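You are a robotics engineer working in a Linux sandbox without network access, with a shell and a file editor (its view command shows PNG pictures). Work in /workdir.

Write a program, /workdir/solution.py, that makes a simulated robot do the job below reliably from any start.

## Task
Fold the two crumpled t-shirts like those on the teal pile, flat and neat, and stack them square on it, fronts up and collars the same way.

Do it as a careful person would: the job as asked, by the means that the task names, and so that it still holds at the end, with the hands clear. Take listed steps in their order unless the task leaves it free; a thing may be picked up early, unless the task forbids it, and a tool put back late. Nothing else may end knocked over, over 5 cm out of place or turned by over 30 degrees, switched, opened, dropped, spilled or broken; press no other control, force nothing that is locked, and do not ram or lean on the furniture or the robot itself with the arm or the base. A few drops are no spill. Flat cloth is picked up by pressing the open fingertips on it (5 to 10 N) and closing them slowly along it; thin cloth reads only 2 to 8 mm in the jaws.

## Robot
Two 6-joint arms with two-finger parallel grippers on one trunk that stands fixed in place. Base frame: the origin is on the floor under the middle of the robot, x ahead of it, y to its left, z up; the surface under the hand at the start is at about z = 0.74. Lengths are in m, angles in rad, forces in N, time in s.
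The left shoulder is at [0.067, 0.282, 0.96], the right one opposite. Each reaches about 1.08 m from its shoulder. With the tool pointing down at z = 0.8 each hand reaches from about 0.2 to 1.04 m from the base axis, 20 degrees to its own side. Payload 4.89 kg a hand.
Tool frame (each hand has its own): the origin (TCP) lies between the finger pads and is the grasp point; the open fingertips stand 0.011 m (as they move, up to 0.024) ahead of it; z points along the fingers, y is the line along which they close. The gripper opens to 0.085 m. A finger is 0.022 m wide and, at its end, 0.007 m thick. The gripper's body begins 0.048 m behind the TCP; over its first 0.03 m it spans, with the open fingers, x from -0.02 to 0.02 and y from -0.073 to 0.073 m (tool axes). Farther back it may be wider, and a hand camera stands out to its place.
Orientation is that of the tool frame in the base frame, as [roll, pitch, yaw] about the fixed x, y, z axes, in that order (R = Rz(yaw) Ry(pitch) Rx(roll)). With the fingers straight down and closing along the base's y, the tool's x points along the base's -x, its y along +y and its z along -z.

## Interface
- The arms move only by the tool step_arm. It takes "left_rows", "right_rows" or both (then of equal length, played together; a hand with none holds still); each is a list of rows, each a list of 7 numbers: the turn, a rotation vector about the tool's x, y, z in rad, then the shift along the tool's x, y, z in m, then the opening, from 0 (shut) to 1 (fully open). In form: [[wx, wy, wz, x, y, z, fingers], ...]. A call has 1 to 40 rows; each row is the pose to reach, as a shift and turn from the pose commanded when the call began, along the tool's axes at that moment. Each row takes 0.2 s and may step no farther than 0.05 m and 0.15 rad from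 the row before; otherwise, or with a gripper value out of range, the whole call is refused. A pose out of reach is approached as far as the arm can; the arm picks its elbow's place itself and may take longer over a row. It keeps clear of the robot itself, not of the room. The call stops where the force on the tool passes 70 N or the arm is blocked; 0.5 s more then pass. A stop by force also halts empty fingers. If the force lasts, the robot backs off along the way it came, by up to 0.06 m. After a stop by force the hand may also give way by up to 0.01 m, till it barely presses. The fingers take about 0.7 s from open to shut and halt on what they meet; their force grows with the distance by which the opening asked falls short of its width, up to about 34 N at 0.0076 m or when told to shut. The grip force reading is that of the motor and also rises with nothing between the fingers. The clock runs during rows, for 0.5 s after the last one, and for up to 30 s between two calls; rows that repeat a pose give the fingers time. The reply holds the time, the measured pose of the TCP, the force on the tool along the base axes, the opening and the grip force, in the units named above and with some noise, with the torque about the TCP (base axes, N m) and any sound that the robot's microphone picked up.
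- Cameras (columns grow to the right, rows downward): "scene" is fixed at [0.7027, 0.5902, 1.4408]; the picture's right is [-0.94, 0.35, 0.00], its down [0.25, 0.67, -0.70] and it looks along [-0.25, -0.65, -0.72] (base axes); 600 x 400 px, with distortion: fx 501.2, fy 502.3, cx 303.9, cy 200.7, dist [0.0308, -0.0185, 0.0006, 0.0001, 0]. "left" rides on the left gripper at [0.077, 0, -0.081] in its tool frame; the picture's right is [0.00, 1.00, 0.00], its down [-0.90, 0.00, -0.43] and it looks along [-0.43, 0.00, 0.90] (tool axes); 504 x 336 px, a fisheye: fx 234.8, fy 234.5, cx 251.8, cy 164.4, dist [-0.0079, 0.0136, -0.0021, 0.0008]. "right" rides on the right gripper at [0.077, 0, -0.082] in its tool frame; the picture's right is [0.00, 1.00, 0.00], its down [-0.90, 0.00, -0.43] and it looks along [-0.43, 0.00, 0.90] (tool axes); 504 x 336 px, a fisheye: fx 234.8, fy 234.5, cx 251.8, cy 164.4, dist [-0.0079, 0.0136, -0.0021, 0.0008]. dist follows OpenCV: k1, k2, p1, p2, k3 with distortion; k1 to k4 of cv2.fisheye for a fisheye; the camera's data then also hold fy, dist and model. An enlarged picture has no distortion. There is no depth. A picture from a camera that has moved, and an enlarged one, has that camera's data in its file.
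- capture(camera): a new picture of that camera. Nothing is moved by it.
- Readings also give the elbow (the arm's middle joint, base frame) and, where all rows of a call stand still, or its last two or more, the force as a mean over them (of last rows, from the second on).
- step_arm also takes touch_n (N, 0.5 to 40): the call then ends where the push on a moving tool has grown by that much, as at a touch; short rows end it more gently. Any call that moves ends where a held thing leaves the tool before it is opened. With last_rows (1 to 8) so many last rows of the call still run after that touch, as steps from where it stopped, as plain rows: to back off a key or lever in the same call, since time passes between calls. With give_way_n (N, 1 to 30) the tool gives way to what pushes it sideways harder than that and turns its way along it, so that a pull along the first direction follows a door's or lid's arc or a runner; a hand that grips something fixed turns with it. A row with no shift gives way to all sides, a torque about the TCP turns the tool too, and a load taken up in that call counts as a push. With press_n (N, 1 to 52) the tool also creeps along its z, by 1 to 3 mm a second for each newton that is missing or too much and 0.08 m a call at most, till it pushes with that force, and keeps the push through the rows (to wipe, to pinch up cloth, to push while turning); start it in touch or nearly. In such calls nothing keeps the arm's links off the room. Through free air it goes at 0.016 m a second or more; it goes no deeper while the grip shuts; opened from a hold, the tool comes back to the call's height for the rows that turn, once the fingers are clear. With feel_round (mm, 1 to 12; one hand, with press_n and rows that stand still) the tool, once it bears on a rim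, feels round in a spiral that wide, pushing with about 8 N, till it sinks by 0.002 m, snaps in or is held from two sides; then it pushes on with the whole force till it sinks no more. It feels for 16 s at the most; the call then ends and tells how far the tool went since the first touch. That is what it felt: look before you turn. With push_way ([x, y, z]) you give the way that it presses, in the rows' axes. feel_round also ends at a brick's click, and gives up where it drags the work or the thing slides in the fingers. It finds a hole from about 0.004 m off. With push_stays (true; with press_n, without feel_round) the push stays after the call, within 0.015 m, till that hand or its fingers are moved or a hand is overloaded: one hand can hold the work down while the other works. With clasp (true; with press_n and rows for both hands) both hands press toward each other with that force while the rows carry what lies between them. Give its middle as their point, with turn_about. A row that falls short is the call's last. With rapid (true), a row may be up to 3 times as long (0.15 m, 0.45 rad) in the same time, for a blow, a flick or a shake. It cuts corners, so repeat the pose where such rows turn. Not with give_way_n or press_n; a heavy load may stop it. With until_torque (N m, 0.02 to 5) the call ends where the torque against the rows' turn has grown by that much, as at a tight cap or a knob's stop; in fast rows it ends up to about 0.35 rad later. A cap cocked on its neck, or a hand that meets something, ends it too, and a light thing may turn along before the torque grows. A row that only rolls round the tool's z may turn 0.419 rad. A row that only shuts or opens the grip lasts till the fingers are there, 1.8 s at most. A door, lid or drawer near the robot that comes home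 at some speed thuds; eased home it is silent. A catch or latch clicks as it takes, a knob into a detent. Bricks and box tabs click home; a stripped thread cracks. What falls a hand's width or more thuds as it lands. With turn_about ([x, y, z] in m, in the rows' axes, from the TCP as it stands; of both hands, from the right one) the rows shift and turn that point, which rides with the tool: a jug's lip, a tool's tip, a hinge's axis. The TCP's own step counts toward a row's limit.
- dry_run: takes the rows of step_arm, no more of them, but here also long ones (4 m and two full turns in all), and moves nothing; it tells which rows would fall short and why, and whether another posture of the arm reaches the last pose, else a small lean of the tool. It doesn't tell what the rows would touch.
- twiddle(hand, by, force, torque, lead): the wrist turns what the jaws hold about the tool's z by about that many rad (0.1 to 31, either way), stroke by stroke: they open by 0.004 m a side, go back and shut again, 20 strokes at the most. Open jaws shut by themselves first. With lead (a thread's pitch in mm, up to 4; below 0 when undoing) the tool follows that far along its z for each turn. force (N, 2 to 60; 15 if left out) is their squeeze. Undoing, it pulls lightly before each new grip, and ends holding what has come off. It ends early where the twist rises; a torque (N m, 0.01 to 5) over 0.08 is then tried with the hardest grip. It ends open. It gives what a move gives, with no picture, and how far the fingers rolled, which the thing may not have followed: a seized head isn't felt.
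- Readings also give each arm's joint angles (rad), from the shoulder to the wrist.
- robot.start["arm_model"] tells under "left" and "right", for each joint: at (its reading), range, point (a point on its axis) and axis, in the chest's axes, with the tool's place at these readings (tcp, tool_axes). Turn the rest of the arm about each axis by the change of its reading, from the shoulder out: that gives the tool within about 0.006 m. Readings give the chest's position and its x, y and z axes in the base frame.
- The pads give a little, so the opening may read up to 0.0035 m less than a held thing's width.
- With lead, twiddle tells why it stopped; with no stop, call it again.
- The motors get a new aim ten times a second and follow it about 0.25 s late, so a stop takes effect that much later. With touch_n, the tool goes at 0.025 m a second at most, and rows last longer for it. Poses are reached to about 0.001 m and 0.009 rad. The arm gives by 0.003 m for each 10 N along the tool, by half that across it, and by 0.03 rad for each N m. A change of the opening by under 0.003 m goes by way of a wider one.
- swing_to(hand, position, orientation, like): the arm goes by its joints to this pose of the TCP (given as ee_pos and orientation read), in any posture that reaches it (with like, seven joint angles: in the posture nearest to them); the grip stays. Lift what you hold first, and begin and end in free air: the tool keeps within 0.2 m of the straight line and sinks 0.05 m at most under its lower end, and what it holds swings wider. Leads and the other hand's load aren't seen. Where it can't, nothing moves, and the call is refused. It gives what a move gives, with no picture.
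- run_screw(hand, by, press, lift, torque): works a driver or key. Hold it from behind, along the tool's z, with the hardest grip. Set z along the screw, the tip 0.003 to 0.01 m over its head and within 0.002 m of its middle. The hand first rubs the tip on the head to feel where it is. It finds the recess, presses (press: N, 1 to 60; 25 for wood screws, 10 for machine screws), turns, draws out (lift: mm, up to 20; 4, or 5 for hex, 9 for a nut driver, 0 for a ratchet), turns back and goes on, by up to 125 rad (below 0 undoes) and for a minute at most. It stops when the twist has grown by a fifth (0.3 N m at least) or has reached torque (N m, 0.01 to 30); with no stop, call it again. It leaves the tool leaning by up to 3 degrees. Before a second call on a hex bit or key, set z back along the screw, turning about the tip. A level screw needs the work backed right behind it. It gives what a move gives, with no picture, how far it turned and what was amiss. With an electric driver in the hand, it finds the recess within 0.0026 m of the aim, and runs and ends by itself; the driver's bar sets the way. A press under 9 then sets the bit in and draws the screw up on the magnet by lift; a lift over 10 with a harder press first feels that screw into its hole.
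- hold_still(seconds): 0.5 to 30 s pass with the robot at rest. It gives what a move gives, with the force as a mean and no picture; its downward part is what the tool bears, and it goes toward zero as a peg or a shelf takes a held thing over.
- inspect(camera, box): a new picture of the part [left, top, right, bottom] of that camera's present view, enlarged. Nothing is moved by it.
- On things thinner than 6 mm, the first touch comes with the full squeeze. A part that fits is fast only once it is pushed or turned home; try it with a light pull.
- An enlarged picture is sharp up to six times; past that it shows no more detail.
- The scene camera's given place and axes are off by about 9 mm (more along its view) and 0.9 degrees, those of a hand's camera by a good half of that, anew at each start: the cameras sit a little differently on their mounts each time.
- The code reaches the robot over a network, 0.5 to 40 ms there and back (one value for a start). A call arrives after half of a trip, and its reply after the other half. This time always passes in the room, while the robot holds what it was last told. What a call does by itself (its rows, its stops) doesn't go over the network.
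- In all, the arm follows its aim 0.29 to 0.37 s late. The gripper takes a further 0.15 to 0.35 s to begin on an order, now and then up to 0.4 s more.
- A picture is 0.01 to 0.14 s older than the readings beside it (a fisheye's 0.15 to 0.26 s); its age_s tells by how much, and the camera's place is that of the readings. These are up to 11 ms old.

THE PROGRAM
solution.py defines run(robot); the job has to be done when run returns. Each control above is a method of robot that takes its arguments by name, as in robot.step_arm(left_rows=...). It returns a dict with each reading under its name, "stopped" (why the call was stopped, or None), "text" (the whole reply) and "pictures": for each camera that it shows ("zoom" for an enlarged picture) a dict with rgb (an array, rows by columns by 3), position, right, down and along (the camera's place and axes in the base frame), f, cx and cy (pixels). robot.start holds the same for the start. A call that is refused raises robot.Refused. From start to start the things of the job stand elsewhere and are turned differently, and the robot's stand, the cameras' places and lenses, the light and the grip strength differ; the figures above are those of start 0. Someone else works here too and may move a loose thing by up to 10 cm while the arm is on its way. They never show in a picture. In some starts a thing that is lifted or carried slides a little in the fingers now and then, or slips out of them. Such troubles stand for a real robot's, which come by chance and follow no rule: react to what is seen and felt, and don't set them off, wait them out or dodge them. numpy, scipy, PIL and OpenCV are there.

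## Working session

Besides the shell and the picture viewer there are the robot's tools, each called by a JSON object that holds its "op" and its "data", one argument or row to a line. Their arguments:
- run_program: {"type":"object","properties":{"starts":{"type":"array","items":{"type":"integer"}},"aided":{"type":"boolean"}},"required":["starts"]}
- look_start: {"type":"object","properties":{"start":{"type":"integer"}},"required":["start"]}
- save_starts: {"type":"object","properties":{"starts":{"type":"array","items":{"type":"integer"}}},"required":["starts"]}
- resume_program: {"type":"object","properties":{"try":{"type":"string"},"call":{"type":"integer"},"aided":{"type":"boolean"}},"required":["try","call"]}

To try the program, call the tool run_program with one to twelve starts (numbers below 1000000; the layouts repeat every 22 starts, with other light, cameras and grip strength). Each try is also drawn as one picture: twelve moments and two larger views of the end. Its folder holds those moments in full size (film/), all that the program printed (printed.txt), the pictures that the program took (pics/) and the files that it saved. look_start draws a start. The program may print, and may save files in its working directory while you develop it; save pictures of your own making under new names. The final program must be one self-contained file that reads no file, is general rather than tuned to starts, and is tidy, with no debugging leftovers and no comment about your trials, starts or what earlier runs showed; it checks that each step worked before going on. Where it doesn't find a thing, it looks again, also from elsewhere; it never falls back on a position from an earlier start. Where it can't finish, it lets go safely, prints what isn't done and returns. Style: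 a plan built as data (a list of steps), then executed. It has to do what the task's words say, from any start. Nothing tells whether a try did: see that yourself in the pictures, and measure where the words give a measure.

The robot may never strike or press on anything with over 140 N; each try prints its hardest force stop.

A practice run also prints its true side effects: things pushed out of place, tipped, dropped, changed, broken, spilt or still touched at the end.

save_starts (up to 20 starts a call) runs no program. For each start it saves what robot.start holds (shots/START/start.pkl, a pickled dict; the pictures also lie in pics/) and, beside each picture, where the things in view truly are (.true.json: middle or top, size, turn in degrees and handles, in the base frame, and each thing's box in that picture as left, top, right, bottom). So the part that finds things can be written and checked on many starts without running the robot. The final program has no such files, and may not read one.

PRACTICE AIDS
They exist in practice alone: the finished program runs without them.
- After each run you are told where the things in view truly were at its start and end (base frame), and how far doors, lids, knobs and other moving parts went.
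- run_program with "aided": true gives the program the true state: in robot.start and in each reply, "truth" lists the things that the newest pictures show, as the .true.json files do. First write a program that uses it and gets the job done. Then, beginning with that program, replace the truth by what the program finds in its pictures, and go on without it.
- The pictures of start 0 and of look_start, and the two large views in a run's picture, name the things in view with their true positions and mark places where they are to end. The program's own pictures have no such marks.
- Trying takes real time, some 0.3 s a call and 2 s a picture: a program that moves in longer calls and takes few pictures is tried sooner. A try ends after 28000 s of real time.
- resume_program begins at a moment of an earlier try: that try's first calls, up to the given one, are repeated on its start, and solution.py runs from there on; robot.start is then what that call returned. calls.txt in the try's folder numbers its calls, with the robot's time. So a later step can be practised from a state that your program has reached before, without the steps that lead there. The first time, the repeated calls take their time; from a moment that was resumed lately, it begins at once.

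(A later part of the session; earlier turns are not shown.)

```bash
cd /workdir && cat dev/p0_head.py dev/p1_arms.py
```

```text
"""Folds two crumpled t-shirts and stacks them on the teal pile.

Each shirt is worked open till it lies flat on its front, folded at both sides and in half, and laid on the pile
front up. All is seen with the hand cameras, as outlines on the table. Every step begins with a look that checks
the step before; where that one did not hold, the shirt is laid flat anew.
"""
from collections import namedtuple

import cv2
import numpy as np
from scipy.ndimage import map_coordinates
from scipy.optimize import least_squares
from scipy.spatial.transform import Rotation

HANDS = ("left", "right")
SIDE = {"left": 1, "right": -1}
OTHER = {"left": "right", "right": "left"}
TABLE_Z = 0.74
X, Y = np.array([1.0, 0.0]), np.array([0.0, 1.0])


class Setback(Exception):
    """A move did not work; its step can be tried again."""


class Undone(Setback):
    """The shirt does not lie as the steps so far should have left it."""


class OutOfTime(Exception):
    """There is no time for another try."""


def unit(v):
    v = np.asarray(v, float)
    return v / (np.linalg.norm(v) + 1e-12)


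def perp(v):
    """v turned a quarter to the left."""
    return np.array([-v[1], v[0]])


def heading(v):
    return float(np.degrees(np.arctan2(v[1], v[0])))


def direction(degrees):
    return np.array([np.cos(np.radians(degrees)), np.sin(np.radians(degrees))])


def wrap(degrees, period=360):
    return (degrees + period / 2) % period - period / 2


def dist(a, b):
    return float(np.linalg.norm(np.subtract(a, b)))


def over(xy, height):
    """The point that high over the table."""
    return np.array([xy[0], xy[1], TABLE_Z + height])


def turn(axis, degrees):
    return cv2.Rodrigues(unit(axis) * np.radians(degrees))[0]


def polyline(points, spacing=0.006):
    """Evenly spaced points along the line through the given ones."""
    points = np.asarray(points, float)
    run = np.r_[0, np.cumsum(np.linalg.norm(np.diff(points, axis=0), axis=1))]
    at = np.linspace(0, run[-1], max(2, int(round(run[-1] / spacing)) + 1))
    return np.c_[np.interp(at, run, points[:, 0]), np.interp(at, run, points[:, 1])]


ARM_BASE = {"left": np.array([0.06, 0.42]), "right": np.array([0.06, -0.42])}
TIP = 0.024  # places of a hand are those of its shut fingertips, this far ahead of the TCP
SHOULDER_Z, ARM_OFFSET, WRIST_LINK, TOOL_LINK = 0.96, 0.133, 0.1, 0.242 + TIP
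ARM_FOLDED, ARM_STRETCHED = 0.175, 0.795  # from the shoulder to the wrist
MOST_LEAN = 38  # degrees; with more the wrist comes near the table
FAST, BRISK, SLOW = 0.135, 0.09, 0.045  # m a row
JAWS = 0.085


def pointing_down(yaw=0.0, pitch=0.0, roll=0.0):
    """The tool's axes; with yaw 0 the fingers close along y and the camera faces away from the robot."""
    return turn((0, 0, 1), yaw) @ turn((0, 1, 0), -pitch) @ turn((1, 0, 0), roll) @ np.diag([-1.0, 1.0, -1.0])


def arm_plane(hand, xy):
    """Heading (degrees) of the arm that reaches xy, and how far out along it xy lies."""
    d = np.asarray(xy[:2]) - ARM_BASE[hand]
    r = max(np.linalg.norm(d), ARM_OFFSET + 0.01)
    return heading(d) + SIDE[hand] * np.degrees(np.arcsin(ARM_OFFSET / r)), np.sqrt(r * r - ARM_OFFSET ** 2)


def out_of_reach(hand, p, axes):
    """1 for a pose that is too far, -1 for one that is too near, else 0."""
    wrist = p - TOOL_LINK * axes[:, 2]
    way, out = arm_plane(hand, wrist)
    link = WRIST_LINK * unit([-axes[2, 2], axes[:2, 2] @ direction(way)])
    length = np.hypot(out - link[0], wrist[2] - link[1] - SHOULDER_Z)
    return 1 if length > ARM_STRETCHED else -1 if length < ARM_FOLDED or out < ARM_OFFSET else 0


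def leaning(hand, p, axes, degrees):
    """The axes with the fingers leant outward, away from the arm's base."""
    return turn((*-perp(direction(arm_plane(hand, p)[0])), 0), degrees) @ axes


def lean_needed(hand, p, axes=pointing_down()):
    """By how many degrees the fingers have to lean outward (below zero: inward) to reach p."""
    sign = out_of_reach(hand, p, axes)
    low, high = 0.0, 80.0 * sign
    for _ in range(9 * abs(sign)):
        mid = (low + high) / 2
        low, high = (mid, high) if out_of_reach(hand, p, leaning(hand, p, axes, mid)) == sign else (low, mid)
    return high


def reaching(hand, p, axes):
    """The tool's axes nearest to the given ones with which the hand reaches p."""
    return leaning(hand, p, axes, lean_needed(hand, p, axes))


def level_pitch(hand, p, yaw):
    """The pitch that does most of the leaning, for a pitch leaves the two fingertips level."""
    return min(range(-35, 36, 5), key=lambda a: 6 * abs(lean_needed(hand, p, pointing_down(yaw, a))) + abs(a))


def clearance(places):
    """The gap, seen from above, between the middle lines of the two arms with their hands at these places."""
    lines = []
    for hand, xy in places.items():
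        way = direction(arm_plane(hand, xy)[0])
        wrist = xy[:2] - WRIST_LINK * way
        lines.append(polyline([xy[:2], wrist, wrist + SIDE[hand] * ARM_OFFSET * perp(way), ARM_BASE[hand]], 0.02))
    return np.linalg.norm(lines[0][:, None] - lines[1], axis=2).min()


def workable(places):
    """Whether the hands get down to these places on the table."""
    return all(abs(lean_needed(h, over(xy, 0))) <= MOST_LEAN for h, xy in places.items()) and \
        (len(places) < 2 or clearance(places) > 0.118)


def handiest(xy):
    return min(HANDS, key=lambda h: dist(xy, ARM_BASE[h]))


class Aim:
    """Where a hand is to go and how wide it is to open; what is None stays. The tool leans where it must to reach."""

    def __init__(self, p=None, yaw=None, pitch=None, roll=None, width=None):
        self.p, self.angles, self.width = p, (yaw, pitch, roll), width

    def angles_after(self, before):
        return np.array([old if new is None else new for old, new in zip(before, self.angles)], float)


class Arms:
    """Turns aims in the base frame into rows for step_arm."""

    def __init__(self, robot):
        self.robot, self.reading = robot, robot.start
        self.width = {h: self.opening(h) for h in HANDS}
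        self.angles = {h: np.array([wrap(heading(self.axes(h)[:2, 1]) - 90), 0, 0]) for h in HANDS}

    def place(self, hand):
        return self.reading[hand + "_ee_pos"] + TIP * self.axes(hand)[:, 2]

    def axes(self, hand):
        return Rotation.from_euler("xyz", self.reading[hand + "_orientation"]).as_matrix()

    def yaw(self, hand):
        return self.angles[hand][0]

    def opening(self, hand):
        return self.reading[hand + "_opening"]

    def move(self, *legs, step=FAST, hold=0, **options):
        """Runs through the legs, each a dict of aims by hand, with "step" or "rows" if it has its own pace."""
        hands = [h for h in HANDS if any(h in leg for leg in legs)]
        rapid = max(leg.get("step", step) for leg in legs) > SLOW
        tracks = {h: [(self.place(h), self.axes(h), self.width[h])] for h in hands}
        for leg in legs:
            aims, pace = {h: leg.get(h, Aim()) for h in hands}, leg.get("step", step)
            least = [int(dist(tracks[h][-1][0], aim.p) / pace) for h, aim in aims.items() if aim.p is not None]
            for count in range(max([leg.get("rows", 1)] + least), 200):
                pieces = {h: self._piece(h, tracks[h][-1], aim, count) for h, aim in aims.items()}
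                if all(self._within(tracks[h][-1:] + pieces[h], pace, 0.42 if rapid else 0.14) for h in hands):
                    break
            for h, aim in aims.items():
                tracks[h] += pieces[h]
                self.angles[h] = aim.angles_after(self.angles[h])
        tracks = {h: t[1:] + t[-1:] * hold for h, t in tracks.items()}
        for first in range(0, len(tracks[hands[0]]), 40):
            part = {h: t[first:first + 40] for h, t in tracks.items()}
            rows = {h + "_rows": self._rows(h, t) for h, t in part.items()}
            self.reading = self.robot.step_arm(**rows, **options, **({"rapid": True} if rapid else {}))
            self.width.update({h: t[-1][2] for h, t in part.items()})
            if self.reading["stopped"]:
                break
        return self.reading["stopped"]

    def _piece(self, hand, start, aim, count):
        """So many poses from start to the aim."""
        p0, axes0, width0 = start
        p1 = p0 if aim.p is None else np.asarray(aim.p, float)
        width1 = width0 if aim.width is None else aim.width
        angles0, angles1 = self.angles[hand], aim.angles_after(self.angles[hand])

        def plain(share):
            return reaching(hand, p0 + share * (p1 - p0), pointing_down(*(angles0 + share * (angles1 - angles0))))

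        off = Rotation.from_matrix(plain(0).T @ axes0).as_rotvec()
        fading = aim.p is not None or aim.angles != (None, None, None)
        return [(p0 + s * (p1 - p0), plain(s) @ Rotation.from_rotvec(off * (1 - s * fading)).as_matrix(),
                 width0 + s * (width1 - width0)) for s in np.arange(1, count + 1) / count]

    @staticmethod
    def _within(track, shift, angle):
        return all(dist(a[0], b[0]) <= shift + 1e-6 and np.trace(a[1].T @ b[1]) >= 1 + 2 * np.cos(angle)
                   for a, b in zip(track, track[1:]))

    def _rows(self, hand, track):
        tcp, axes0 = self.reading[hand + "_ee_pos"], self.axes(hand)
        return [[*Rotation.from_matrix(axes0.T @ axes).as_rotvec().tolist(),
                 *(axes0.T @ (p - TIP * axes[:, 2] - tcp)).tolist(), float(np.clip(width / JAWS, 0, 1))]
                for p, axes, width in track]
```

```bash
cd /workdir && cat dev/p2_eyes.py
```

```text
# ---------------------------------------------------------------- pictures

MAP_X, MAP_Y, MAP_SIZE, PIXEL = 1.3, 1.1, (600, 1050), 0.002  # the top view: its far left corner, rows and columns


def to_world(pixels):
    pixels = np.asarray(pixels, float)
    return np.stack([MAP_X - pixels[..., 1] * PIXEL, MAP_Y - pixels[..., 0] * PIXEL], -1)


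def to_map(xy):
    xy = np.asarray(xy, float)
    return np.stack([(MAP_Y - xy[..., 1]) / PIXEL, (MAP_X - xy[..., 0]) / PIXEL], -1)


def blur(image, sigma):
    return cv2.GaussianBlur(image.astype(np.float32), (0, 0), sigma)


def morph(mask, operation, size):
    kernel = cv2.getStructuringElement(cv2.MORPH_ELLIPSE, (size, size))
    return cv2.morphologyEx(mask.astype(np.uint8), operation, kernel) > 0


class View:
    """A hand camera's picture; mount is the shift and turn by which the camera sits off its given place."""

    def __init__(self, hand, picture, mount=np.zeros(6)):
        self.hand, self.picture, self.rgb = hand, picture, np.ascontiguousarray(picture["rgb"])
        given = Rotation.from_matrix(np.array([picture[k] for k in ("right", "down", "along")]).T).as_matrix()
        self.origin = np.asarray(picture["position"], float) + given @ mount[:3]
        self.axes = given @ Rotation.from_rotvec(mount[3:]).as_matrix()
        self._grids = {}

    def project(self, points):
        q = (points - self.origin) @ self.axes
        r = np.hypot(q[..., 0], q[..., 1]) + 1e-12
        angle = np.arctan2(r, q[..., 2])
        scale = angle * np.polyval([*self.picture["dist"][::-1], 1], angle * angle) / r
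        return (self.picture["cx"] + self.picture["f"] * q[..., 0] * scale,
                self.picture["cy"] + self.picture["fy"] * q[..., 1] * scale)

    def from_above(self, image, height=0.0):
        """The image laid on the level plane that high over the table."""
        if height not in self._grids:
            xy = to_world(np.stack(np.meshgrid(np.arange(MAP_SIZE[1]), np.arange(MAP_SIZE[0])), -1))
            u, v = self.project(np.dstack([xy, np.full(MAP_SIZE, TABLE_Z + height)]))
            self._grids[height] = u.astype(np.float32), v.astype(np.float32)
        return cv2.remap(image, *self._grids[height], cv2.INTER_LINEAR)

    def clear(self, height=0.0):
        """The part of the top view that neither the lens's rim nor the open fingers hide."""
        v, u = np.mgrid[:self.rgb.shape[0], :self.rgb.shape[1]]
        u, v = np.abs(u - self.picture["cx"]) / self.picture["f"], (v - self.picture["cy"]) / self.picture["f"]
        free = (np.hypot(u, v) < 1.04) & (v < 0.56) & ~((v > 0.13) & (u > 0.29) & (u < 0.5 + 1.2 * v))
        return self.from_above(free.astype(np.float32), height) > 0.99

    def balanced(self):
        """The picture with the table's colour as white."""
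        rgb = self.rgb.astype(np.float32) + 2
        top = rgb.max(2)
        pale = (top >= np.percentile(top, 55)) & (rgb.min(2) > 0.5 * top)
        return rgb / np.median(rgb[pale], 0)

    def cloth(self, colour, height=0.004):
        """The top view's mask of cloth of that colour, without its print."""
        r, g, b = cv2.split(self.from_above(self.balanced(), height) + 0.01)
        if colour == "orange":
            mask = (r > 1.33 * g) & (r > 1.75 * b)
        elif colour == "green":
            mask = (g > 1.12 * r) & (g > 1.38 * b)
        else:
            mask = (g > 1.4 * r) & (b > 1.35 * r)
        return morph(mask & (np.maximum(r, g) > 0.08), cv2.MORPH_OPEN, 3)


def find_mounts(views):
    """How each hand's camera sits: the mounts with which the rays to the same spots of cloth meet best."""
    height = 0.035
    origins, axes = np.array([v.origin for v in views]), np.array([v.axes for v in views])
    owner = np.array([HANDS.index(v.hand) for v in views])
    mounts = np.zeros((2, 6))
    for loss in ("soft_l1", "cauchy"):
        placed = [View(v.hand, v.picture, mounts[k]) for v, k in zip(views, owner)]
        textures = [_texture(v, height) for v in placed]
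        pairs, rays = [], []
        for i, j in zip(*np.tril_indices(len(views), -1)):
            if dist(origins[i], origins[j]) < 0.45:
                spots = _track(textures[i], textures[j])
                pairs += [(i, j)] * len(spots[0])
                rays.append(np.stack([(np.c_[to_world(s), np.full(len(s), TABLE_Z + height)] - placed[k].origin)
                                      @ placed[k].axes for s, k in zip(spots, (i, j))], 1))
        if len(pairs) < 40:
            break
        pairs, rays = np.array(pairs), np.concatenate(rays)

        def gaps(flat):
            m = flat.reshape(2, 6)
            turned = axes @ Rotation.from_rotvec(m[owner, 3:]).as_matrix()
            shifted = origins + np.einsum("nij,nj->ni", axes, m[owner, :3])
            lines = np.einsum("nkij,nkj->nki", turned[pairs], rays)
            normal = np.cross(lines[:, 0], lines[:, 1])
            gap = ((shifted[pairs[:, 0]] - shifted[pairs[:, 1]]) * normal).sum(1) / np.linalg.norm(normal, axis=1)
            return np.r_[gap / 0.001, (m / np.repeat([0.005, 0.008], 3)).ravel()]

        mounts = least_squares(gaps, mounts.ravel(), loss=loss, x_scale=0.005).x.reshape(2, 6)
    return dict(zip(HANDS, mounts))


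def _texture(view, height):
    rgb = view.from_above(view.balanced(), height) + 0.04
    coloured = morph(rgb.max(2) > 1.7 * rgb.min(2), cv2.MORPH_OPEN, 5)
    coloured = morph(morph(coloured, cv2.MORPH_CLOSE, 31), cv2.MORPH_DILATE, 7)
    grey = np.log(rgb.mean(2))
    return (np.clip(128 + 200 * (grey - blur(grey, 8)), 0, 255).astype(np.uint8),
            coloured & morph(view.clear(height), cv2.MORPH_ERODE, 15))


def _track(first, second):
    spots = cv2.goodFeaturesToTrack(first[0], 150, 0.02, 6, mask=(first[1] & second[1]).astype(np.uint8), blockSize=7)
    if spots is None:
        return np.zeros((0, 2)), np.zeros((0, 2))
    there, found, error = cv2.calcOpticalFlowPyrLK(first[0], second[0], spots, None, winSize=(17, 17))
    back, refound, _ = cv2.calcOpticalFlowPyrLK(second[0], first[0], there, None, winSize=(17, 17))
    good = ((found & refound) > 0)[:, 0] & (np.linalg.norm(back - spots, axis=2)[:, 0] < 0.4) & (error[:, 0] < 22)
    return spots[good, 0], there[good, 0]


class Shape:
    """The outline of a piece of cloth on the table."""

    def __init__(self, view, colour, contour, height):
        self.view, self.colour, self.height = view, colour, height
        self.mask = cv2.drawContours(np.zeros(MAP_SIZE, np.uint8), [contour], -1, 1, -1) > 0
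        self.outline = to_world(contour[:, 0])
        self.points = to_world(np.argwhere(self.mask)[:, ::-1])
        self.centre = self.points.mean(0)
        self.area = len(self.points) * PIXEL ** 2
        self.whole = bool(view.clear(height)[morph(self.mask, cv2.MORPH_DILATE, 5)].all())
        outer, inner = (cv2.distanceTransform(m.astype(np.uint8), cv2.DIST_L2, 0) for m in (~self.mask, self.mask))
        self._distance = blur(np.where(self.mask, 0.5 - inner, outer - 0.5), 0.8) * PIXEL

    def outside(self, xy):
        """How far these points lie outside the outline; below zero within it."""
        pixels = to_map(xy)
        return map_coordinates(self._distance, [pixels[..., 1].ravel(), pixels[..., 0].ravel()], float, 1,
                               mode="nearest").reshape(pixels.shape[:-1])

    def covers(self, xy):
        return self.outside(xy) < 0

    def tip(self, way):
        """The outermost point in that direction, and the way from it into the cloth."""
        out = self.outline @ way
        point = self.outline[out > out.max() - 0.003].mean(0)
        return point, self.inward(point)

    def inward(self, point, radius=0.045):
        return unit(self.points[np.linalg.norm(self.points - point, axis=1) < radius].mean(0) - point)

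    def ends(self):
        """The two points farthest apart."""
        hull = self.outline[cv2.convexHull(self.outline.astype(np.float32), returnPoints=False)[:, 0]]
        apart = np.linalg.norm(hull[:, None] - hull, axis=2)
        i, j = np.unravel_index(apart.argmax(), apart.shape)
        return hull[i], hull[j]


def find_shape(view, colour, table=None, height=0.004):
    """The largest piece of cloth of that colour (on the table, once that is known), or None."""
    mask = view.cloth(colour, height)
    if table is not None:
        xy = to_world(np.stack(np.meshgrid(np.arange(MAP_SIZE[1]), np.arange(MAP_SIZE[0])), -1))
        mask &= table.holds(xy, -0.06)
    contours = cv2.findContours(morph(mask, cv2.MORPH_CLOSE, 5).astype(np.uint8), cv2.RETR_EXTERNAL,
                                cv2.CHAIN_APPROX_NONE)[0]
    largest = max(contours, key=cv2.contourArea, default=None)
    if largest is None or cv2.contourArea(largest) * PIXEL ** 2 < 0.006:
        return None
    return Shape(view, colour, largest, height)


class Table:
    """The table's near, far and left edge, found as long straight lines round the things that lie on it."""

    def __init__(self, views, things):
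        greys = np.array([np.where(morph(v.clear(), cv2.MORPH_ERODE, 9),
                                   np.log(blur(v.from_above(v.balanced()).mean(2), 1.2) + 0.03), np.nan)
                          for v in views])
        low, high = np.min(things, 0), np.max(things, 0)
        self.near = self._edge(greys, 0, low[0] - 0.42, low[0] - 0.06, low[1] + 0.15, high[1] + 0.3, True)
        self.far = self._edge(greys, 0, max(high[0] + 0.06, self.near + 0.5), self.near + 0.95,
                              low[1], high[1] + 0.3, False)
        self.left = self._edge(greys, 1, high[1] + 0.2, min(high[1] + 0.9, MAP_Y - 0.02),
                               self.near + 0.03, self.near + 0.4, False)

    @staticmethod
    def _edge(greys, axis, start, end, side0, side1, last):
        greys = greys if axis == 0 else greys.transpose(0, 2, 1)
        along, across = (MAP_X, MAP_Y) if axis == 0 else (MAP_Y, MAP_X)
        band = greys[:, :, int((across - side1) / PIXEL):int((across - side0) / PIXEL)]
        steps = np.ma.masked_invalid(band[:, 4:] - band[:, :-4]).transpose(1, 0, 2).reshape(band.shape[1] - 4, -1)
        strength = np.abs(np.ma.median(steps, axis=1).filled(0)) * (steps.count(1) > 60)
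        places = along - (np.arange(len(strength)) + 2) * PIXEL
        strength[(places < start) | (places > end)] = 0
        strong = np.flatnonzero(strength >= min(0.5 * strength.max(), 0.15))
        first = strong[0] if last else strong[-1]
        window = np.arange(max(first - 5, 0), min(first + 6, len(strength)))
        return float(places[window[strength[window].argmax()]])

    def holds(self, xy, margin=0.0):
        xy = np.asarray(xy)
        return (xy[..., 0] > self.near + margin) & (xy[..., 0] < self.far - margin) & (xy[..., 1] < self.left - margin)
```

```bash
cd /workdir && cat dev/p2b_shirt.py
```

```text
# ---------------------------------------------------------------- the shirt

# Half of a flat shirt's outline: across from the middle, and up from the line between the collar's tips.
NECK = np.array([(0.0, -0.012), (0.03, -0.009), (0.049, 0.0), (0.056, -0.007)])
SHOULDER, CUFF_TOP, CUFF_LOW = np.array([0.135, -0.047]), np.array([0.235, -0.128]), np.array([0.175, -0.192])
ARMPIT, HALF_WIDTH, LENGTH = np.array([0.152, -0.182]), 0.151, 0.424
HALF_FOLDED, FOLDED_LENGTH, PILE_HEIGHT, THICKNESS = 0.09, 0.222, 0.042, 0.024  # those of the shirts on the pile
FIRST_FOLD = 0.206  # below the collar; the pinch that lifts the folded shirt draws its fold on to FOLDED_LENGTH


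def both_sides(points):
    points = np.asarray(points, float)
    return np.vstack([points[::-1] * (-1, 1), points])


def grid(across, up, spacing=0.01):
    return np.stack(np.meshgrid(np.arange(*across, spacing), np.arange(*up, spacing)), -1).reshape(-1, 2)


class Frame:
    """A shirt's own axes on the table: the origin between the collar's tips, up from the hem to the collar."""

    def __init__(self, origin, up, misfit=0.0):
        self.origin, self.up, self.misfit = np.asarray(origin, float), unit(up), misfit
        self.across = perp(self.up)

    def world(self, own):
        return self.origin + np.asarray(own, float) @ np.array([self.across, self.up])

    def own(self, xy):
        return (np.asarray(xy) - self.origin) @ np.array([self.across, self.up]).T


def fit_frame(shape, line, frame, softness=0.003):
    """Shifts and turns the frame till the line, given in it, lies on the outline."""
    def gaps(pose):
        return shape.outside(Frame(pose[:2], direction(pose[2])).world(line))

    best = least_squares(gaps, [*frame.origin, heading(frame.up)], loss="soft_l1", f_scale=softness,
                         x_scale=[0.01, 0.01, 3], max_nfev=30)
    return Frame(best.x[:2], direction(best.x[2]), float(np.sqrt(np.mean(best.fun ** 2))))


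def find_collars(shape):
    """Frames in which the outline runs like a neck between two shoulders, the best first."""
    ring = polyline(np.vstack([shape.outline, shape.outline[:1]]), 0.004)
    chord = np.roll(ring, -14, 0) - np.roll(ring, 14, 0)
    middles = (np.roll(ring, -14, 0) + np.roll(ring, 14, 0)) / 2
    chest = grid((-0.09, 0.091), (-0.17, -0.04), 0.02)
    found = []
    for droop in (-0.008, 0.005, 0.02):
        line = polyline(both_sides([*NECK, SHOULDER - (0.005, droop)]), 0.005)
        rough = []
        for middle, along in zip(middles, chord):
            for frame in (Frame(middle, way * perp(along)) for way in (1, -1)):
                if shape.covers(frame.world([(0, -0.08), (0, 0.03)])).tolist() == [True, False]:
                    frame.misfit = shape.outside(frame.world(line)).std()
                    rough.append(frame)
        for frame in _apart(rough)[:3]:
            frame = fit_frame(shape, line, frame)
            notch = shape.outside(frame.world(both_sides(NECK[:3])))
            frame.misfit += 0.02 * (1 - shape.covers(frame.world(chest)).mean()) + 0.5 * np.abs(notch).mean()
            found.append(frame)
    return _apart(found)


def _apart(frames):
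    kept = []
    for frame in sorted(frames, key=lambda f: f.misfit):
        if all(dist(frame.origin, other.origin) > 0.03 for other in kept):
            kept.append(frame)
    return kept


def print_spots(shape):
    """The points of the pale print that show."""
    pale = morph(shape.mask, cv2.MORPH_ERODE, 5) & ~shape.view.cloth(shape.colour, shape.height) \
        & (shape.view.from_above(shape.view.balanced(), shape.height).min(2) > 0.35)
    return to_world(np.argwhere(pale)[:, ::-1])


def front_up(shape, frame=None, top=0.07):
    """Whether the print shows on the chest, from top down; without a frame, whether it shows at all."""
    spots = print_spots(shape)
    if frame:
        across, up = frame.own(spots).T
        spots = spots[(np.abs(across) < 0.08) & (-0.25 < up) & (up < -top)]
    return len(spots) * PIXEL ** 2 > 0.00016


def edge_along(shape, start, way, most=0.3):
    """Where a walk from start, inside the cloth, leaves it."""
    steps = start + np.arange(0, most, 0.001)[:, None] * way
    return steps[np.argmax(np.r_[shape.outside(steps)[:-1] > 0, True])]


Edge = namedtuple("Edge", "run inward")  # a stretch of the outline, and the way from it into the cloth


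def straight_edges(shape, shortest, longest):
    """The straight stretches of the outline that lie between two outer corners."""
    ring = polyline(np.vstack([shape.outline, shape.outline[:1]]), 0.003)[:-1]
    bulge = shape.covers(ring[:, None] + 0.02 * direction(np.arange(0, 360, 10)).T).mean(1)
    bulge = (np.roll(bulge, 1) + 2 * bulge + np.roll(bulge, -1)) / 4
    corners = [i for i in range(len(ring)) if bulge[i] < 0.37 and bulge[i] <= np.roll(bulge, 6 - i)[:13].min()]
    edges = []
    for i in corners:
        for j in corners:
            run = np.roll(ring, -i, 0)[:(j - i) % len(ring) + 1]
            if shortest < dist(ring[i], ring[j]) < longest and len(run) * 0.003 < 1.25 * dist(ring[i], ring[j]):
                inward = perp(unit(run[-12] - run[11]))
                inward *= 1 if shape.covers(run[len(run) // 2] + 0.01 * inward) else -1
                if np.ptp(run[11:-11] @ inward) < 0.014:
                    edges.append(Edge(run, inward))
    return edges


def stitching(shape, run, inward):
    """How much darker than the cloth beside it a line just inside that edge is."""
    depths = np.arange(0.004, 0.0241, 0.001)
    edge = run[10:-10]
    edge = cv2.blur(edge, (1, 7), borderType=cv2.BORDER_REFLECT)[3:-3]
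    points = edge[:, None] + depths[:, None] * inward
    u, v = shape.view.project(np.dstack([points, np.full(points.shape[:2], TABLE_Z + shape.height)]))
    grey = np.log(map_coordinates(shape.view.rgb[..., :2].mean(2) + 3.0, [v, u], order=3, mode="nearest"))
    dip = np.median(np.minimum(grey[:, :-10], grey[:, 10:]) - grey[:, 5:-5], 0)
    return float(dip.max())


def find_hem(shape, crease=None):
    """The edge that is as long as a hem, or None; an edge that faces the way crease is known to be a fold."""
    edges = [e for e in straight_edges(shape, 0.255, 0.33) if crease is None or e.inward @ crease > -0.9]
    return max(edges, key=lambda edge: stitching(shape, *edge), default=None)


def hem_frame(hem):
    return Frame((hem.run[0] + hem.run[-1]) / 2 + LENGTH * hem.inward, hem.inward)


def body_line(left=HALF_WIDTH, right=HALF_WIDTH, top=0.22, length=LENGTH):
    """The lower edge, and the sides up to top; they are that far from the middle."""
    sides = [polyline([(u, -top), (u, 0.02 - length)]) for u in (left, -right)]
    return np.vstack([*sides, polyline([(left - 0.02, -length), (0.02 - right, -length)])])


def folded_line():
    """The outline of a shirt on the pile."""
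    top = polyline(both_sides([*NECK, (HALF_FOLDED, -0.035)]))
    return np.vstack([top, body_line(HALF_FOLDED, HALF_FOLDED, 0.035, FOLDED_LENGTH)])


def fit_folded(shape, ups):
    """The frame of a folded shirt whose collar points about one of these ways (degrees)."""
    starts = [Frame(shape.centre + 0.53 * FOLDED_LENGTH * direction(up), direction(up)) for up in ups]
    return min((fit_frame(shape, folded_line(), start) for start in starts), key=lambda frame: frame.misfit)


def beyond_folded(frame, xy):
    """How far these points lie outside the box of the folded shirt in that frame."""
    return (np.abs(frame.own(xy) + (0, FOLDED_LENGTH / 2)) - (HALF_FOLDED, FOLDED_LENGTH / 2)).max(-1)


def sleeve_cover(shape, frame, side):
    """How much of that sleeve's place is covered."""
    corners = np.array([SHOULDER, CUFF_TOP, CUFF_LOW, ARMPIT], np.float32)
    around = grid((0.15, 0.24), (-0.2, -0.04), 0.005)
    inside = [p for p in around if cv2.pointPolygonTest(corners, p.tolist(), False) > 0]
    return float(shape.covers(frame.world(np.array(inside) * (side, 1))).mean())
```

```bash
cd /workdir && cat dev/p3_cell.py
```

```text
# ---------------------------------------------------------------- looking, pinching, laying down

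CAMERA_IN_TOOL, CAMERA_TILT = np.array([0.077, 0.0, -0.081 - TIP]), 25.5
SURVEY_POSES = [((0.55, 0.30, 1.2), (0, -8, 0)), ((0.62, 0.22, 1.03), (-80, -20, 0)), ((0.46, 0.25, 0.98), (0, 20, 0)),
                ((0.62, 0.33, 1.1), (60, -30, 0)), ((0.59, 0.32, 1.08), (0, -20, -30))]  # the left hand's; mirrored
COLOURS = ("green", "orange")
HELD = 0.0015  # the jaws read more than this with cloth in them
WALL_GAP = 0.11  # what a hand with its camera, or a wrist, takes up
NEAREST_WRIST = 0.21  # ahead of the robot's middle
TIME_LIMIT = 1200
SIDE_BY_SIDE = {"left": -90, "right": 90}  # the yaws with which the hands get nearest to each other


class Pinch:
    """A place to pinch: the fingers close along `across` from that width, while the hand shifts by sweep."""

    def __init__(self, xy, inward, across, width, sweep, height=0.0):
        self.xy, self.inward, self.across, self.width, self.sweep = xy, inward, across, width, sweep
        self.height = height

    @property
    def end(self):
        return self.xy + self.sweep

    def deeper(self):
        return Pinch(self.xy + 0.009 * self.inward, self.inward, self.across, self.width + 0.004, self.sweep,
                     self.height)


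def corner_pinch(point, inward, inset=0.022, height=0.0):
    """Gathers a ridge that runs into the corner."""
    across = perp(inward)
    return Pinch(point + inset * inward - 0.005 * across, inward, across, 0.042, 0.01 * across, height)


def edge_pinch(point, inward, depth=0.026, gap=0.008, height=0.0):
    """One finger stays on the cloth, that far from its edge; the other sweeps the edge up to it."""
    width = depth + gap
    return Pinch(point + (depth - width / 2) * inward, inward, inward, width, width / 2 * inward, height)


def by_side(pinches):
    return dict(zip(HANDS, sorted(pinches, key=lambda p: -p.xy[1])))


def abreast(hands, centre, across, width, height, **angles):
    """Aims for one hand at centre or for both, width apart; across leads from the right hand to the left."""
    return {h: Aim(over(centre + SIDE[h] * width / 2 * across, height), **{k: a[h] for k, a in angles.items()})
            for h in hands}


class Cell:
    """The robot at the table: what it knows of it, and the moves that all steps share."""

    def __init__(self, robot):
        self.robot, self.arms = robot, Arms(robot)
        self.mounts = {h: np.zeros(6) for h in HANDS}
        self.table = self.pile = self.middle = self.last_look = None
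        self.places = {}  # by colour
        self.stacked = []  # the colour and frame of each shirt that has been laid on the pile

    def check_time(self):
        if self.arms.reading["time"] > TIME_LIMIT:
            raise OutOfTime

    def capture(self, hand):
        return View(hand, self.robot.capture(camera=hand)["pictures"][hand], self.mounts[hand])

    def survey(self):
        """Finds the cameras' mounts, the pile, the shirts and the table, and picks the middle of the work."""
        self.mounts = {h: np.zeros(6) for h in HANDS}
        views = [View(h, self.robot.start["pictures"][h]) for h in HANDS]
        for shift in ((0, 0, 0), (0.1, 0.2, 0.05), (-0.1, 0.1, 0.1)):
            for place, (yaw, pitch, roll) in SURVEY_POSES:
                self.arms.move({h: Aim(np.add(place, shift) * (1, SIDE[h], 1), SIDE[h] * yaw, pitch, SIDE[h] * roll,
                                       JAWS) for h in HANDS}, hold=2)
                views += [self.capture(h) for h in HANDS]
            mounts = find_mounts(views[-12:])
            placed = [View(v.hand, v.picture, mounts[v.hand]) for v in views[-10:]]
            found = {c: [s for s in (find_shape(v, c, None, 0.03) for v in placed[:6]) if s]
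                     for c in ("teal", *COLOURS)}
            if all(found.values()):
                break
        else:
            raise Setback("the pile and the two shirts are not all to be seen")
        best = {c: max(shapes, key=lambda s: (s.whole, -dist(s.centre, s.view.origin[:2])))
                for c, shapes in found.items()}
        self.mounts, self.places = mounts, {c: shape.centre for c, shape in best.items()}
        self.table = table = Table(placed, list(self.places.values()))
        self.pile = fit_folded(best["teal"], range(0, 360, 45))
        self.middle = np.array([np.clip(0.56, table.near + 0.245, table.far - 0.38),
                                np.clip(0.0, self.places["teal"][1] + 0.37, table.left - 0.58)])
        self.note("survey", self.places, vars(self.table), self.middle)

    def top(self):
        """The pile's height."""
        return PILE_HEIGHT + THICKNESS * len(self.stacked)

    def free(self, xy):
        """Whether this point is on the table, clear of the pile, and leaves a hand room before the wall."""
        return self.table.holds(xy, 0.008) and xy[0] < self.table.far - WALL_GAP \
            and beyond_folded(self.pile, xy) > 0.045

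    def can_pinch(self, pinches):
        return workable({h: p.xy for h, p in pinches.items()}) and all(self.free(p.xy) for p in pinches.values())

    def resting(self, hand):
        y = self.middle[1] + SIDE[hand] * 0.42 if self.table else SIDE[hand] * 0.42
        return Aim((0.45, y, 1.1), 0, 0, 0)

    def alone(self, hand, aim):
        """A leg for that hand, with the other one out of its way."""
        return {hand: aim, OTHER[hand]: self.resting(OTHER[hand])}

    @staticmethod
    def viewpoint(hand, xy, height):
        """From that high, as nearly straight above xy as the hand reaches."""
        for back in np.arange(0.0, 0.6, 0.03):
            origin = over(xy - back * unit(xy - ARM_BASE[hand]), height)
            pitch = np.degrees(np.arctan2(xy[0] - origin[0], height)) + 13 - CAMERA_TILT
            place = origin - pointing_down(0, pitch) @ CAMERA_IN_TOOL
            if out_of_reach(hand, place, pointing_down(0, pitch)) <= 0:
                break
        return Aim(place, 0, pitch, 0, JAWS)

    def look(self, colour, height=0.56, level=0.004):
        """The outline of that shirt, at that level; looks again, also from elsewhere, till all of it is in view."""
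        if self.last_look and self.last_look[:3] == (colour, level, self.arms.reading["time"]):
            return self.last_look[3]
        spots = [self.places[colour]] + [self.middle + [0.08, y] for y in (0.0, 0.4, -0.4)]
        shape = None
        for attempt in range(6):
            xy = np.minimum(shape.centre if shape else spots[attempt % len(spots)], (self.table.far - WALL_GAP, 1.0))
            eye = handiest(xy)
            self.arms.move(self.alone(eye, self.viewpoint(eye, xy, height + 0.04 * min(attempt, 3))), hold=2)
            shape = find_shape(self.capture(eye), colour, self.table, level)
            if shape and (shape.whole or attempt >= 2):
                self.places[colour] = shape.centre
                self.last_look = colour, level, self.arms.reading["time"], shape
                self.note("look", shape)
                return shape
        raise Setback(f"the {colour} shirt is not to be seen")

    def trailing(self, ends, way, degrees, nearest=NEAREST_WRIST):
        """The rolls with which the fingertips trail behind hands that go that way, if their wrists have room."""
        xs = [xy[0] for xy in ends.values()]
        room = self.table.far - WALL_GAP + 0.02 - max(xs) if way[0] > 0 else min(xs) - nearest
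        degrees = min(degrees, np.degrees(np.arcsin(np.clip(room / (TOOL_LINK * abs(way[0]) + 1e-6), 0, 1))))
        return {h: -degrees * float(way @ direction(self.arms.yaw(h) + 90)) for h in ends}

    def pinch(self, pinches, wishes=None):
        """Presses the open fingertips on the cloth and closes them along it; an empty hand tries again farther in.

        Each hand takes the yaw nearer to its wish. Gives the places that the hands hold."""
        arms, pinches = self.arms, dict(pinches)
        if not workable({h: p.xy for h, p in pinches.items()}) or \
                max(p.xy[0] for p in pinches.values()) > self.table.far - WALL_GAP:
            raise Setback("a place to pinch is out of reach")
        wishes = wishes or {h: arm_plane(h, p.xy)[0] for h, p in pinches.items()}
        yaws = {h: wishes[h] + wrap(heading(p.across) - 90 - wishes[h], 180) for h, p in pinches.items()}
        pitches = {h: level_pitch(h, over(p.xy, p.height), yaws[h]) for h, p in pinches.items()}
        if np.ptp(list(yaws.values())) < 20:  # hands that face the same way lean alike, so as not to meet
            pitches = dict.fromkeys(pitches, max(pitches.values(), key=abs))
        first = {h: Aim(over(pinches[h].xy, pinches[h].height + 0.11), yaws[h], pitches[h], 0, pinches[h].width)
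                 if h in pinches else self.resting(h) for h in HANDS}
        floor = {h: p.height + 0.011 * abs(np.sin(np.radians(pitches[h]))) for h, p in pinches.items()}
        empty = dict(pinches)
        for force in (7, 9, 10):
            arms.move(first, {"step": 0.06, **{h: Aim(over(p.xy, floor[h] + 0.015)) for h, p in empty.items()}},
                      {h: Aim(over(p.xy, floor[h] + 0.004)) for h, p in empty.items()}, hold=1)
            self.note("over", {h: (p.xy.round(3), arms.angles[h].round()) for h, p in empty.items()})
            if any(dist(arms.place(h), over(p.xy, floor[h])) > 0.03 for h, p in empty.items()):
                raise Setback("a hand did not get to the cloth")
            arms.move({"rows": 3, **{h: Aim(over(p.xy, floor[h] + 0.002)) for h, p in empty.items()}},
                      {"rows": 5, **{h: Aim(over(p.end, floor[h] + 0.005), width=0.0) for h, p in empty.items()}},
                      step=SLOW, hold=2, press_n=force)
            self.note("pinched")
            empty = {h: p.deeper() for h, p in empty.items() if arms.opening(h) < HELD}
            if not empty:
                return {h: p.end for h, p in pinches.items()}
            pinches.update(empty)
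            first = {"rows": 4, **{h: Aim(over(p.xy, floor[h] + 0.035), width=p.width) for h, p in empty.items()}}
        raise Setback(f"the {' and the '.join(empty)} hand got no cloth")

    def holding(self):
        return [h for h in HANDS if self.arms.width[h] == 0 and self.arms.opening(h) >= HELD]

    def carry(self, *legs, **options):
        """A move with cloth in the hands that it names."""
        stopped = self.arms.move(*legs, **options)
        self.note("carried")
        if any(h in leg and h not in self.holding() for leg in legs for h in HANDS):
            raise Setback("the cloth has slipped from a hand")
        if stopped and "touch_n" not in options:
            raise Setback(stopped)

    def let_go(self, hands, width=0.042, away=(0, 0)):
        """Opens the hands and lifts them off the cloth, aslant toward away."""
        arms = self.arms
        away = np.r_[away, 0.0]
        arms.move({"rows": 2, **{h: Aim(arms.place(h) + (0, 0, 0.004), width=width) for h in hands}},
                  {"rows": 2, **{h: Aim() for h in hands}},
                  {"rows": 2, **{h: Aim(arms.place(h) + away + (0, 0, 0.025), roll=0.7 * arms.angles[h][2])
                                 for h in hands}},
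                  {"step": BRISK, **{h: Aim(arms.place(h) + 1.3 * away + (0, 0, 0.11), roll=0) for h in hands}})

    def empty_hands(self):
        """Puts down over the middle what hangs from the hands, and opens them."""
        arms, self.last_look = self.arms, None
        high = [h for h in self.holding() if arms.place(h)[2] > TABLE_Z + 0.16]
        if high:
            idle = {h: self.resting(h) for h in HANDS if h not in high}
            arms.move({**idle, **{h: Aim(over(arms.place(h), 0.45), pitch=0, roll=0) for h in high}},
                      abreast(high, self.middle + 0.2 * X, Y, 0.3 * (len(high) - 1), 0.45),
                      abreast(high, self.middle - 0.15 * X, Y, 0.3 * (len(high) - 1), 0.04), step=BRISK)
        low = [h for h in HANDS if arms.width[h] == 0 or arms.place(h)[2] < TABLE_Z + 0.1]
        if low:
            self.let_go(low)

    def lay_line(self, hand):
        """Lets the shirt hang from one hand and draws it out along the table; gives the way that it was drawn."""
        way = SIDE[hand] * Y
        centre = np.maximum(self.middle, (0, self.pile.origin[1] + 0.42))
        start, end = centre - 0.2 * way, centre + 0.23 * way
        here = self.arms.place(hand)[:2]
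        past_pile = beyond_folded(self.pile, here) < 0.06
        self.carry({hand: Aim(over(here, 0.5) if past_pile else over((here + start) / 2, 0.38))},
                   {hand: Aim(over(start - 0.05 * way, 0.55), arm_plane(hand, self.middle)[0], 0)},
                   {"rows": 2, hand: Aim()}, {"step": BRISK, hand: Aim(over(start, 0.44))},
                   {"step": BRISK, hand: Aim(over(end - 0.05 * way, 0.045))},
                   {"step": SLOW, hand: Aim(over(end, 0.016))}, step=0.12)
        self.let_go([hand])
        return way

    def spread(self, pinches, most, drop, way, span, tilt):
        """Hangs the shirt from both hands, pulls it taut (no wider than most) and lays it down, drawing it that way.

        drop is its length below the hands; span is where, along way, they begin and end. Gives way back."""
        arms = self.arms
        swing = wrap(90 - heading(pinches["left"].xy - pinches["right"].xy))
        held = self.pinch(pinches, {h: -SIDE[h] * 40 - swing / 2 for h in HANDS})
        line, width = unit(held["left"] - held["right"]), dist(*held.values()) - 0.01
        self.carry(abreast(HANDS, sum(held.values()) / 2, line, width, 0.18),
                   abreast(HANDS, self.middle, Y, width, drop + 0.06, yaw={h: arms.yaw(h) + swing for h in HANDS},
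                           pitch=dict.fromkeys(HANDS, 0)), step=0.11)
        self.carry(abreast(HANDS, self.middle, Y, max(most, width + 0.004), drop + 0.06), step=SLOW, touch_n=2.2)
        width = dist(arms.place("left"), arms.place("right")) - 0.006
        start, end = (self.middle + s * way for s in span)
        self.carry(abreast(HANDS, start, Y, width, drop + 0.025), {"rows": 2, "left": Aim()},
                   {"step": 0.07, **abreast(HANDS, end - 0.04 * way, Y, width, 0.036,
                                            roll=self.trailing(dict.fromkeys(HANDS, end), way, tilt))},
                   {"step": SLOW, **abreast(HANDS, end, Y, width, 0.012)}, step=BRISK)
        self.let_go(HANDS, *((0.03, 0.03 * way) if tilt else ()))
        return way

    def fold(self, pinches, point, way, wishes, level, rise):
        """Carries the pinched places to their mirror images, that high, in the line through point across way."""
        held = self.pinch(pinches, wishes)
        radii = {h: (point - xy) @ way for h, xy in held.items()}
        rolls = self.trailing({h: held[h] + 2 * radii[h] * way for h in held}, way, 30)
        pitches = {h: self.arms.angles[h][1] for h in held}
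        shares = np.linspace(0, 1, 3 + int(np.pi * max(radii.values()) / 0.04))[1:]
        self.carry(*[{h: Aim(over(held[h] + r * (1 - np.cos(np.pi * s)) * way,
                                  rise * r * np.sin(np.pi * s) + level * s + 0.004 * (1 - s)),
                             pitch=pitches[h] * (1 - s), roll=rolls[h] * max(0, 2 * s - 1))
                      for h, r in radii.items()} for s in shares], step=SLOW)
        self.note("laid")
        self.let_go(held, 0.024, 0.02 * way)
```

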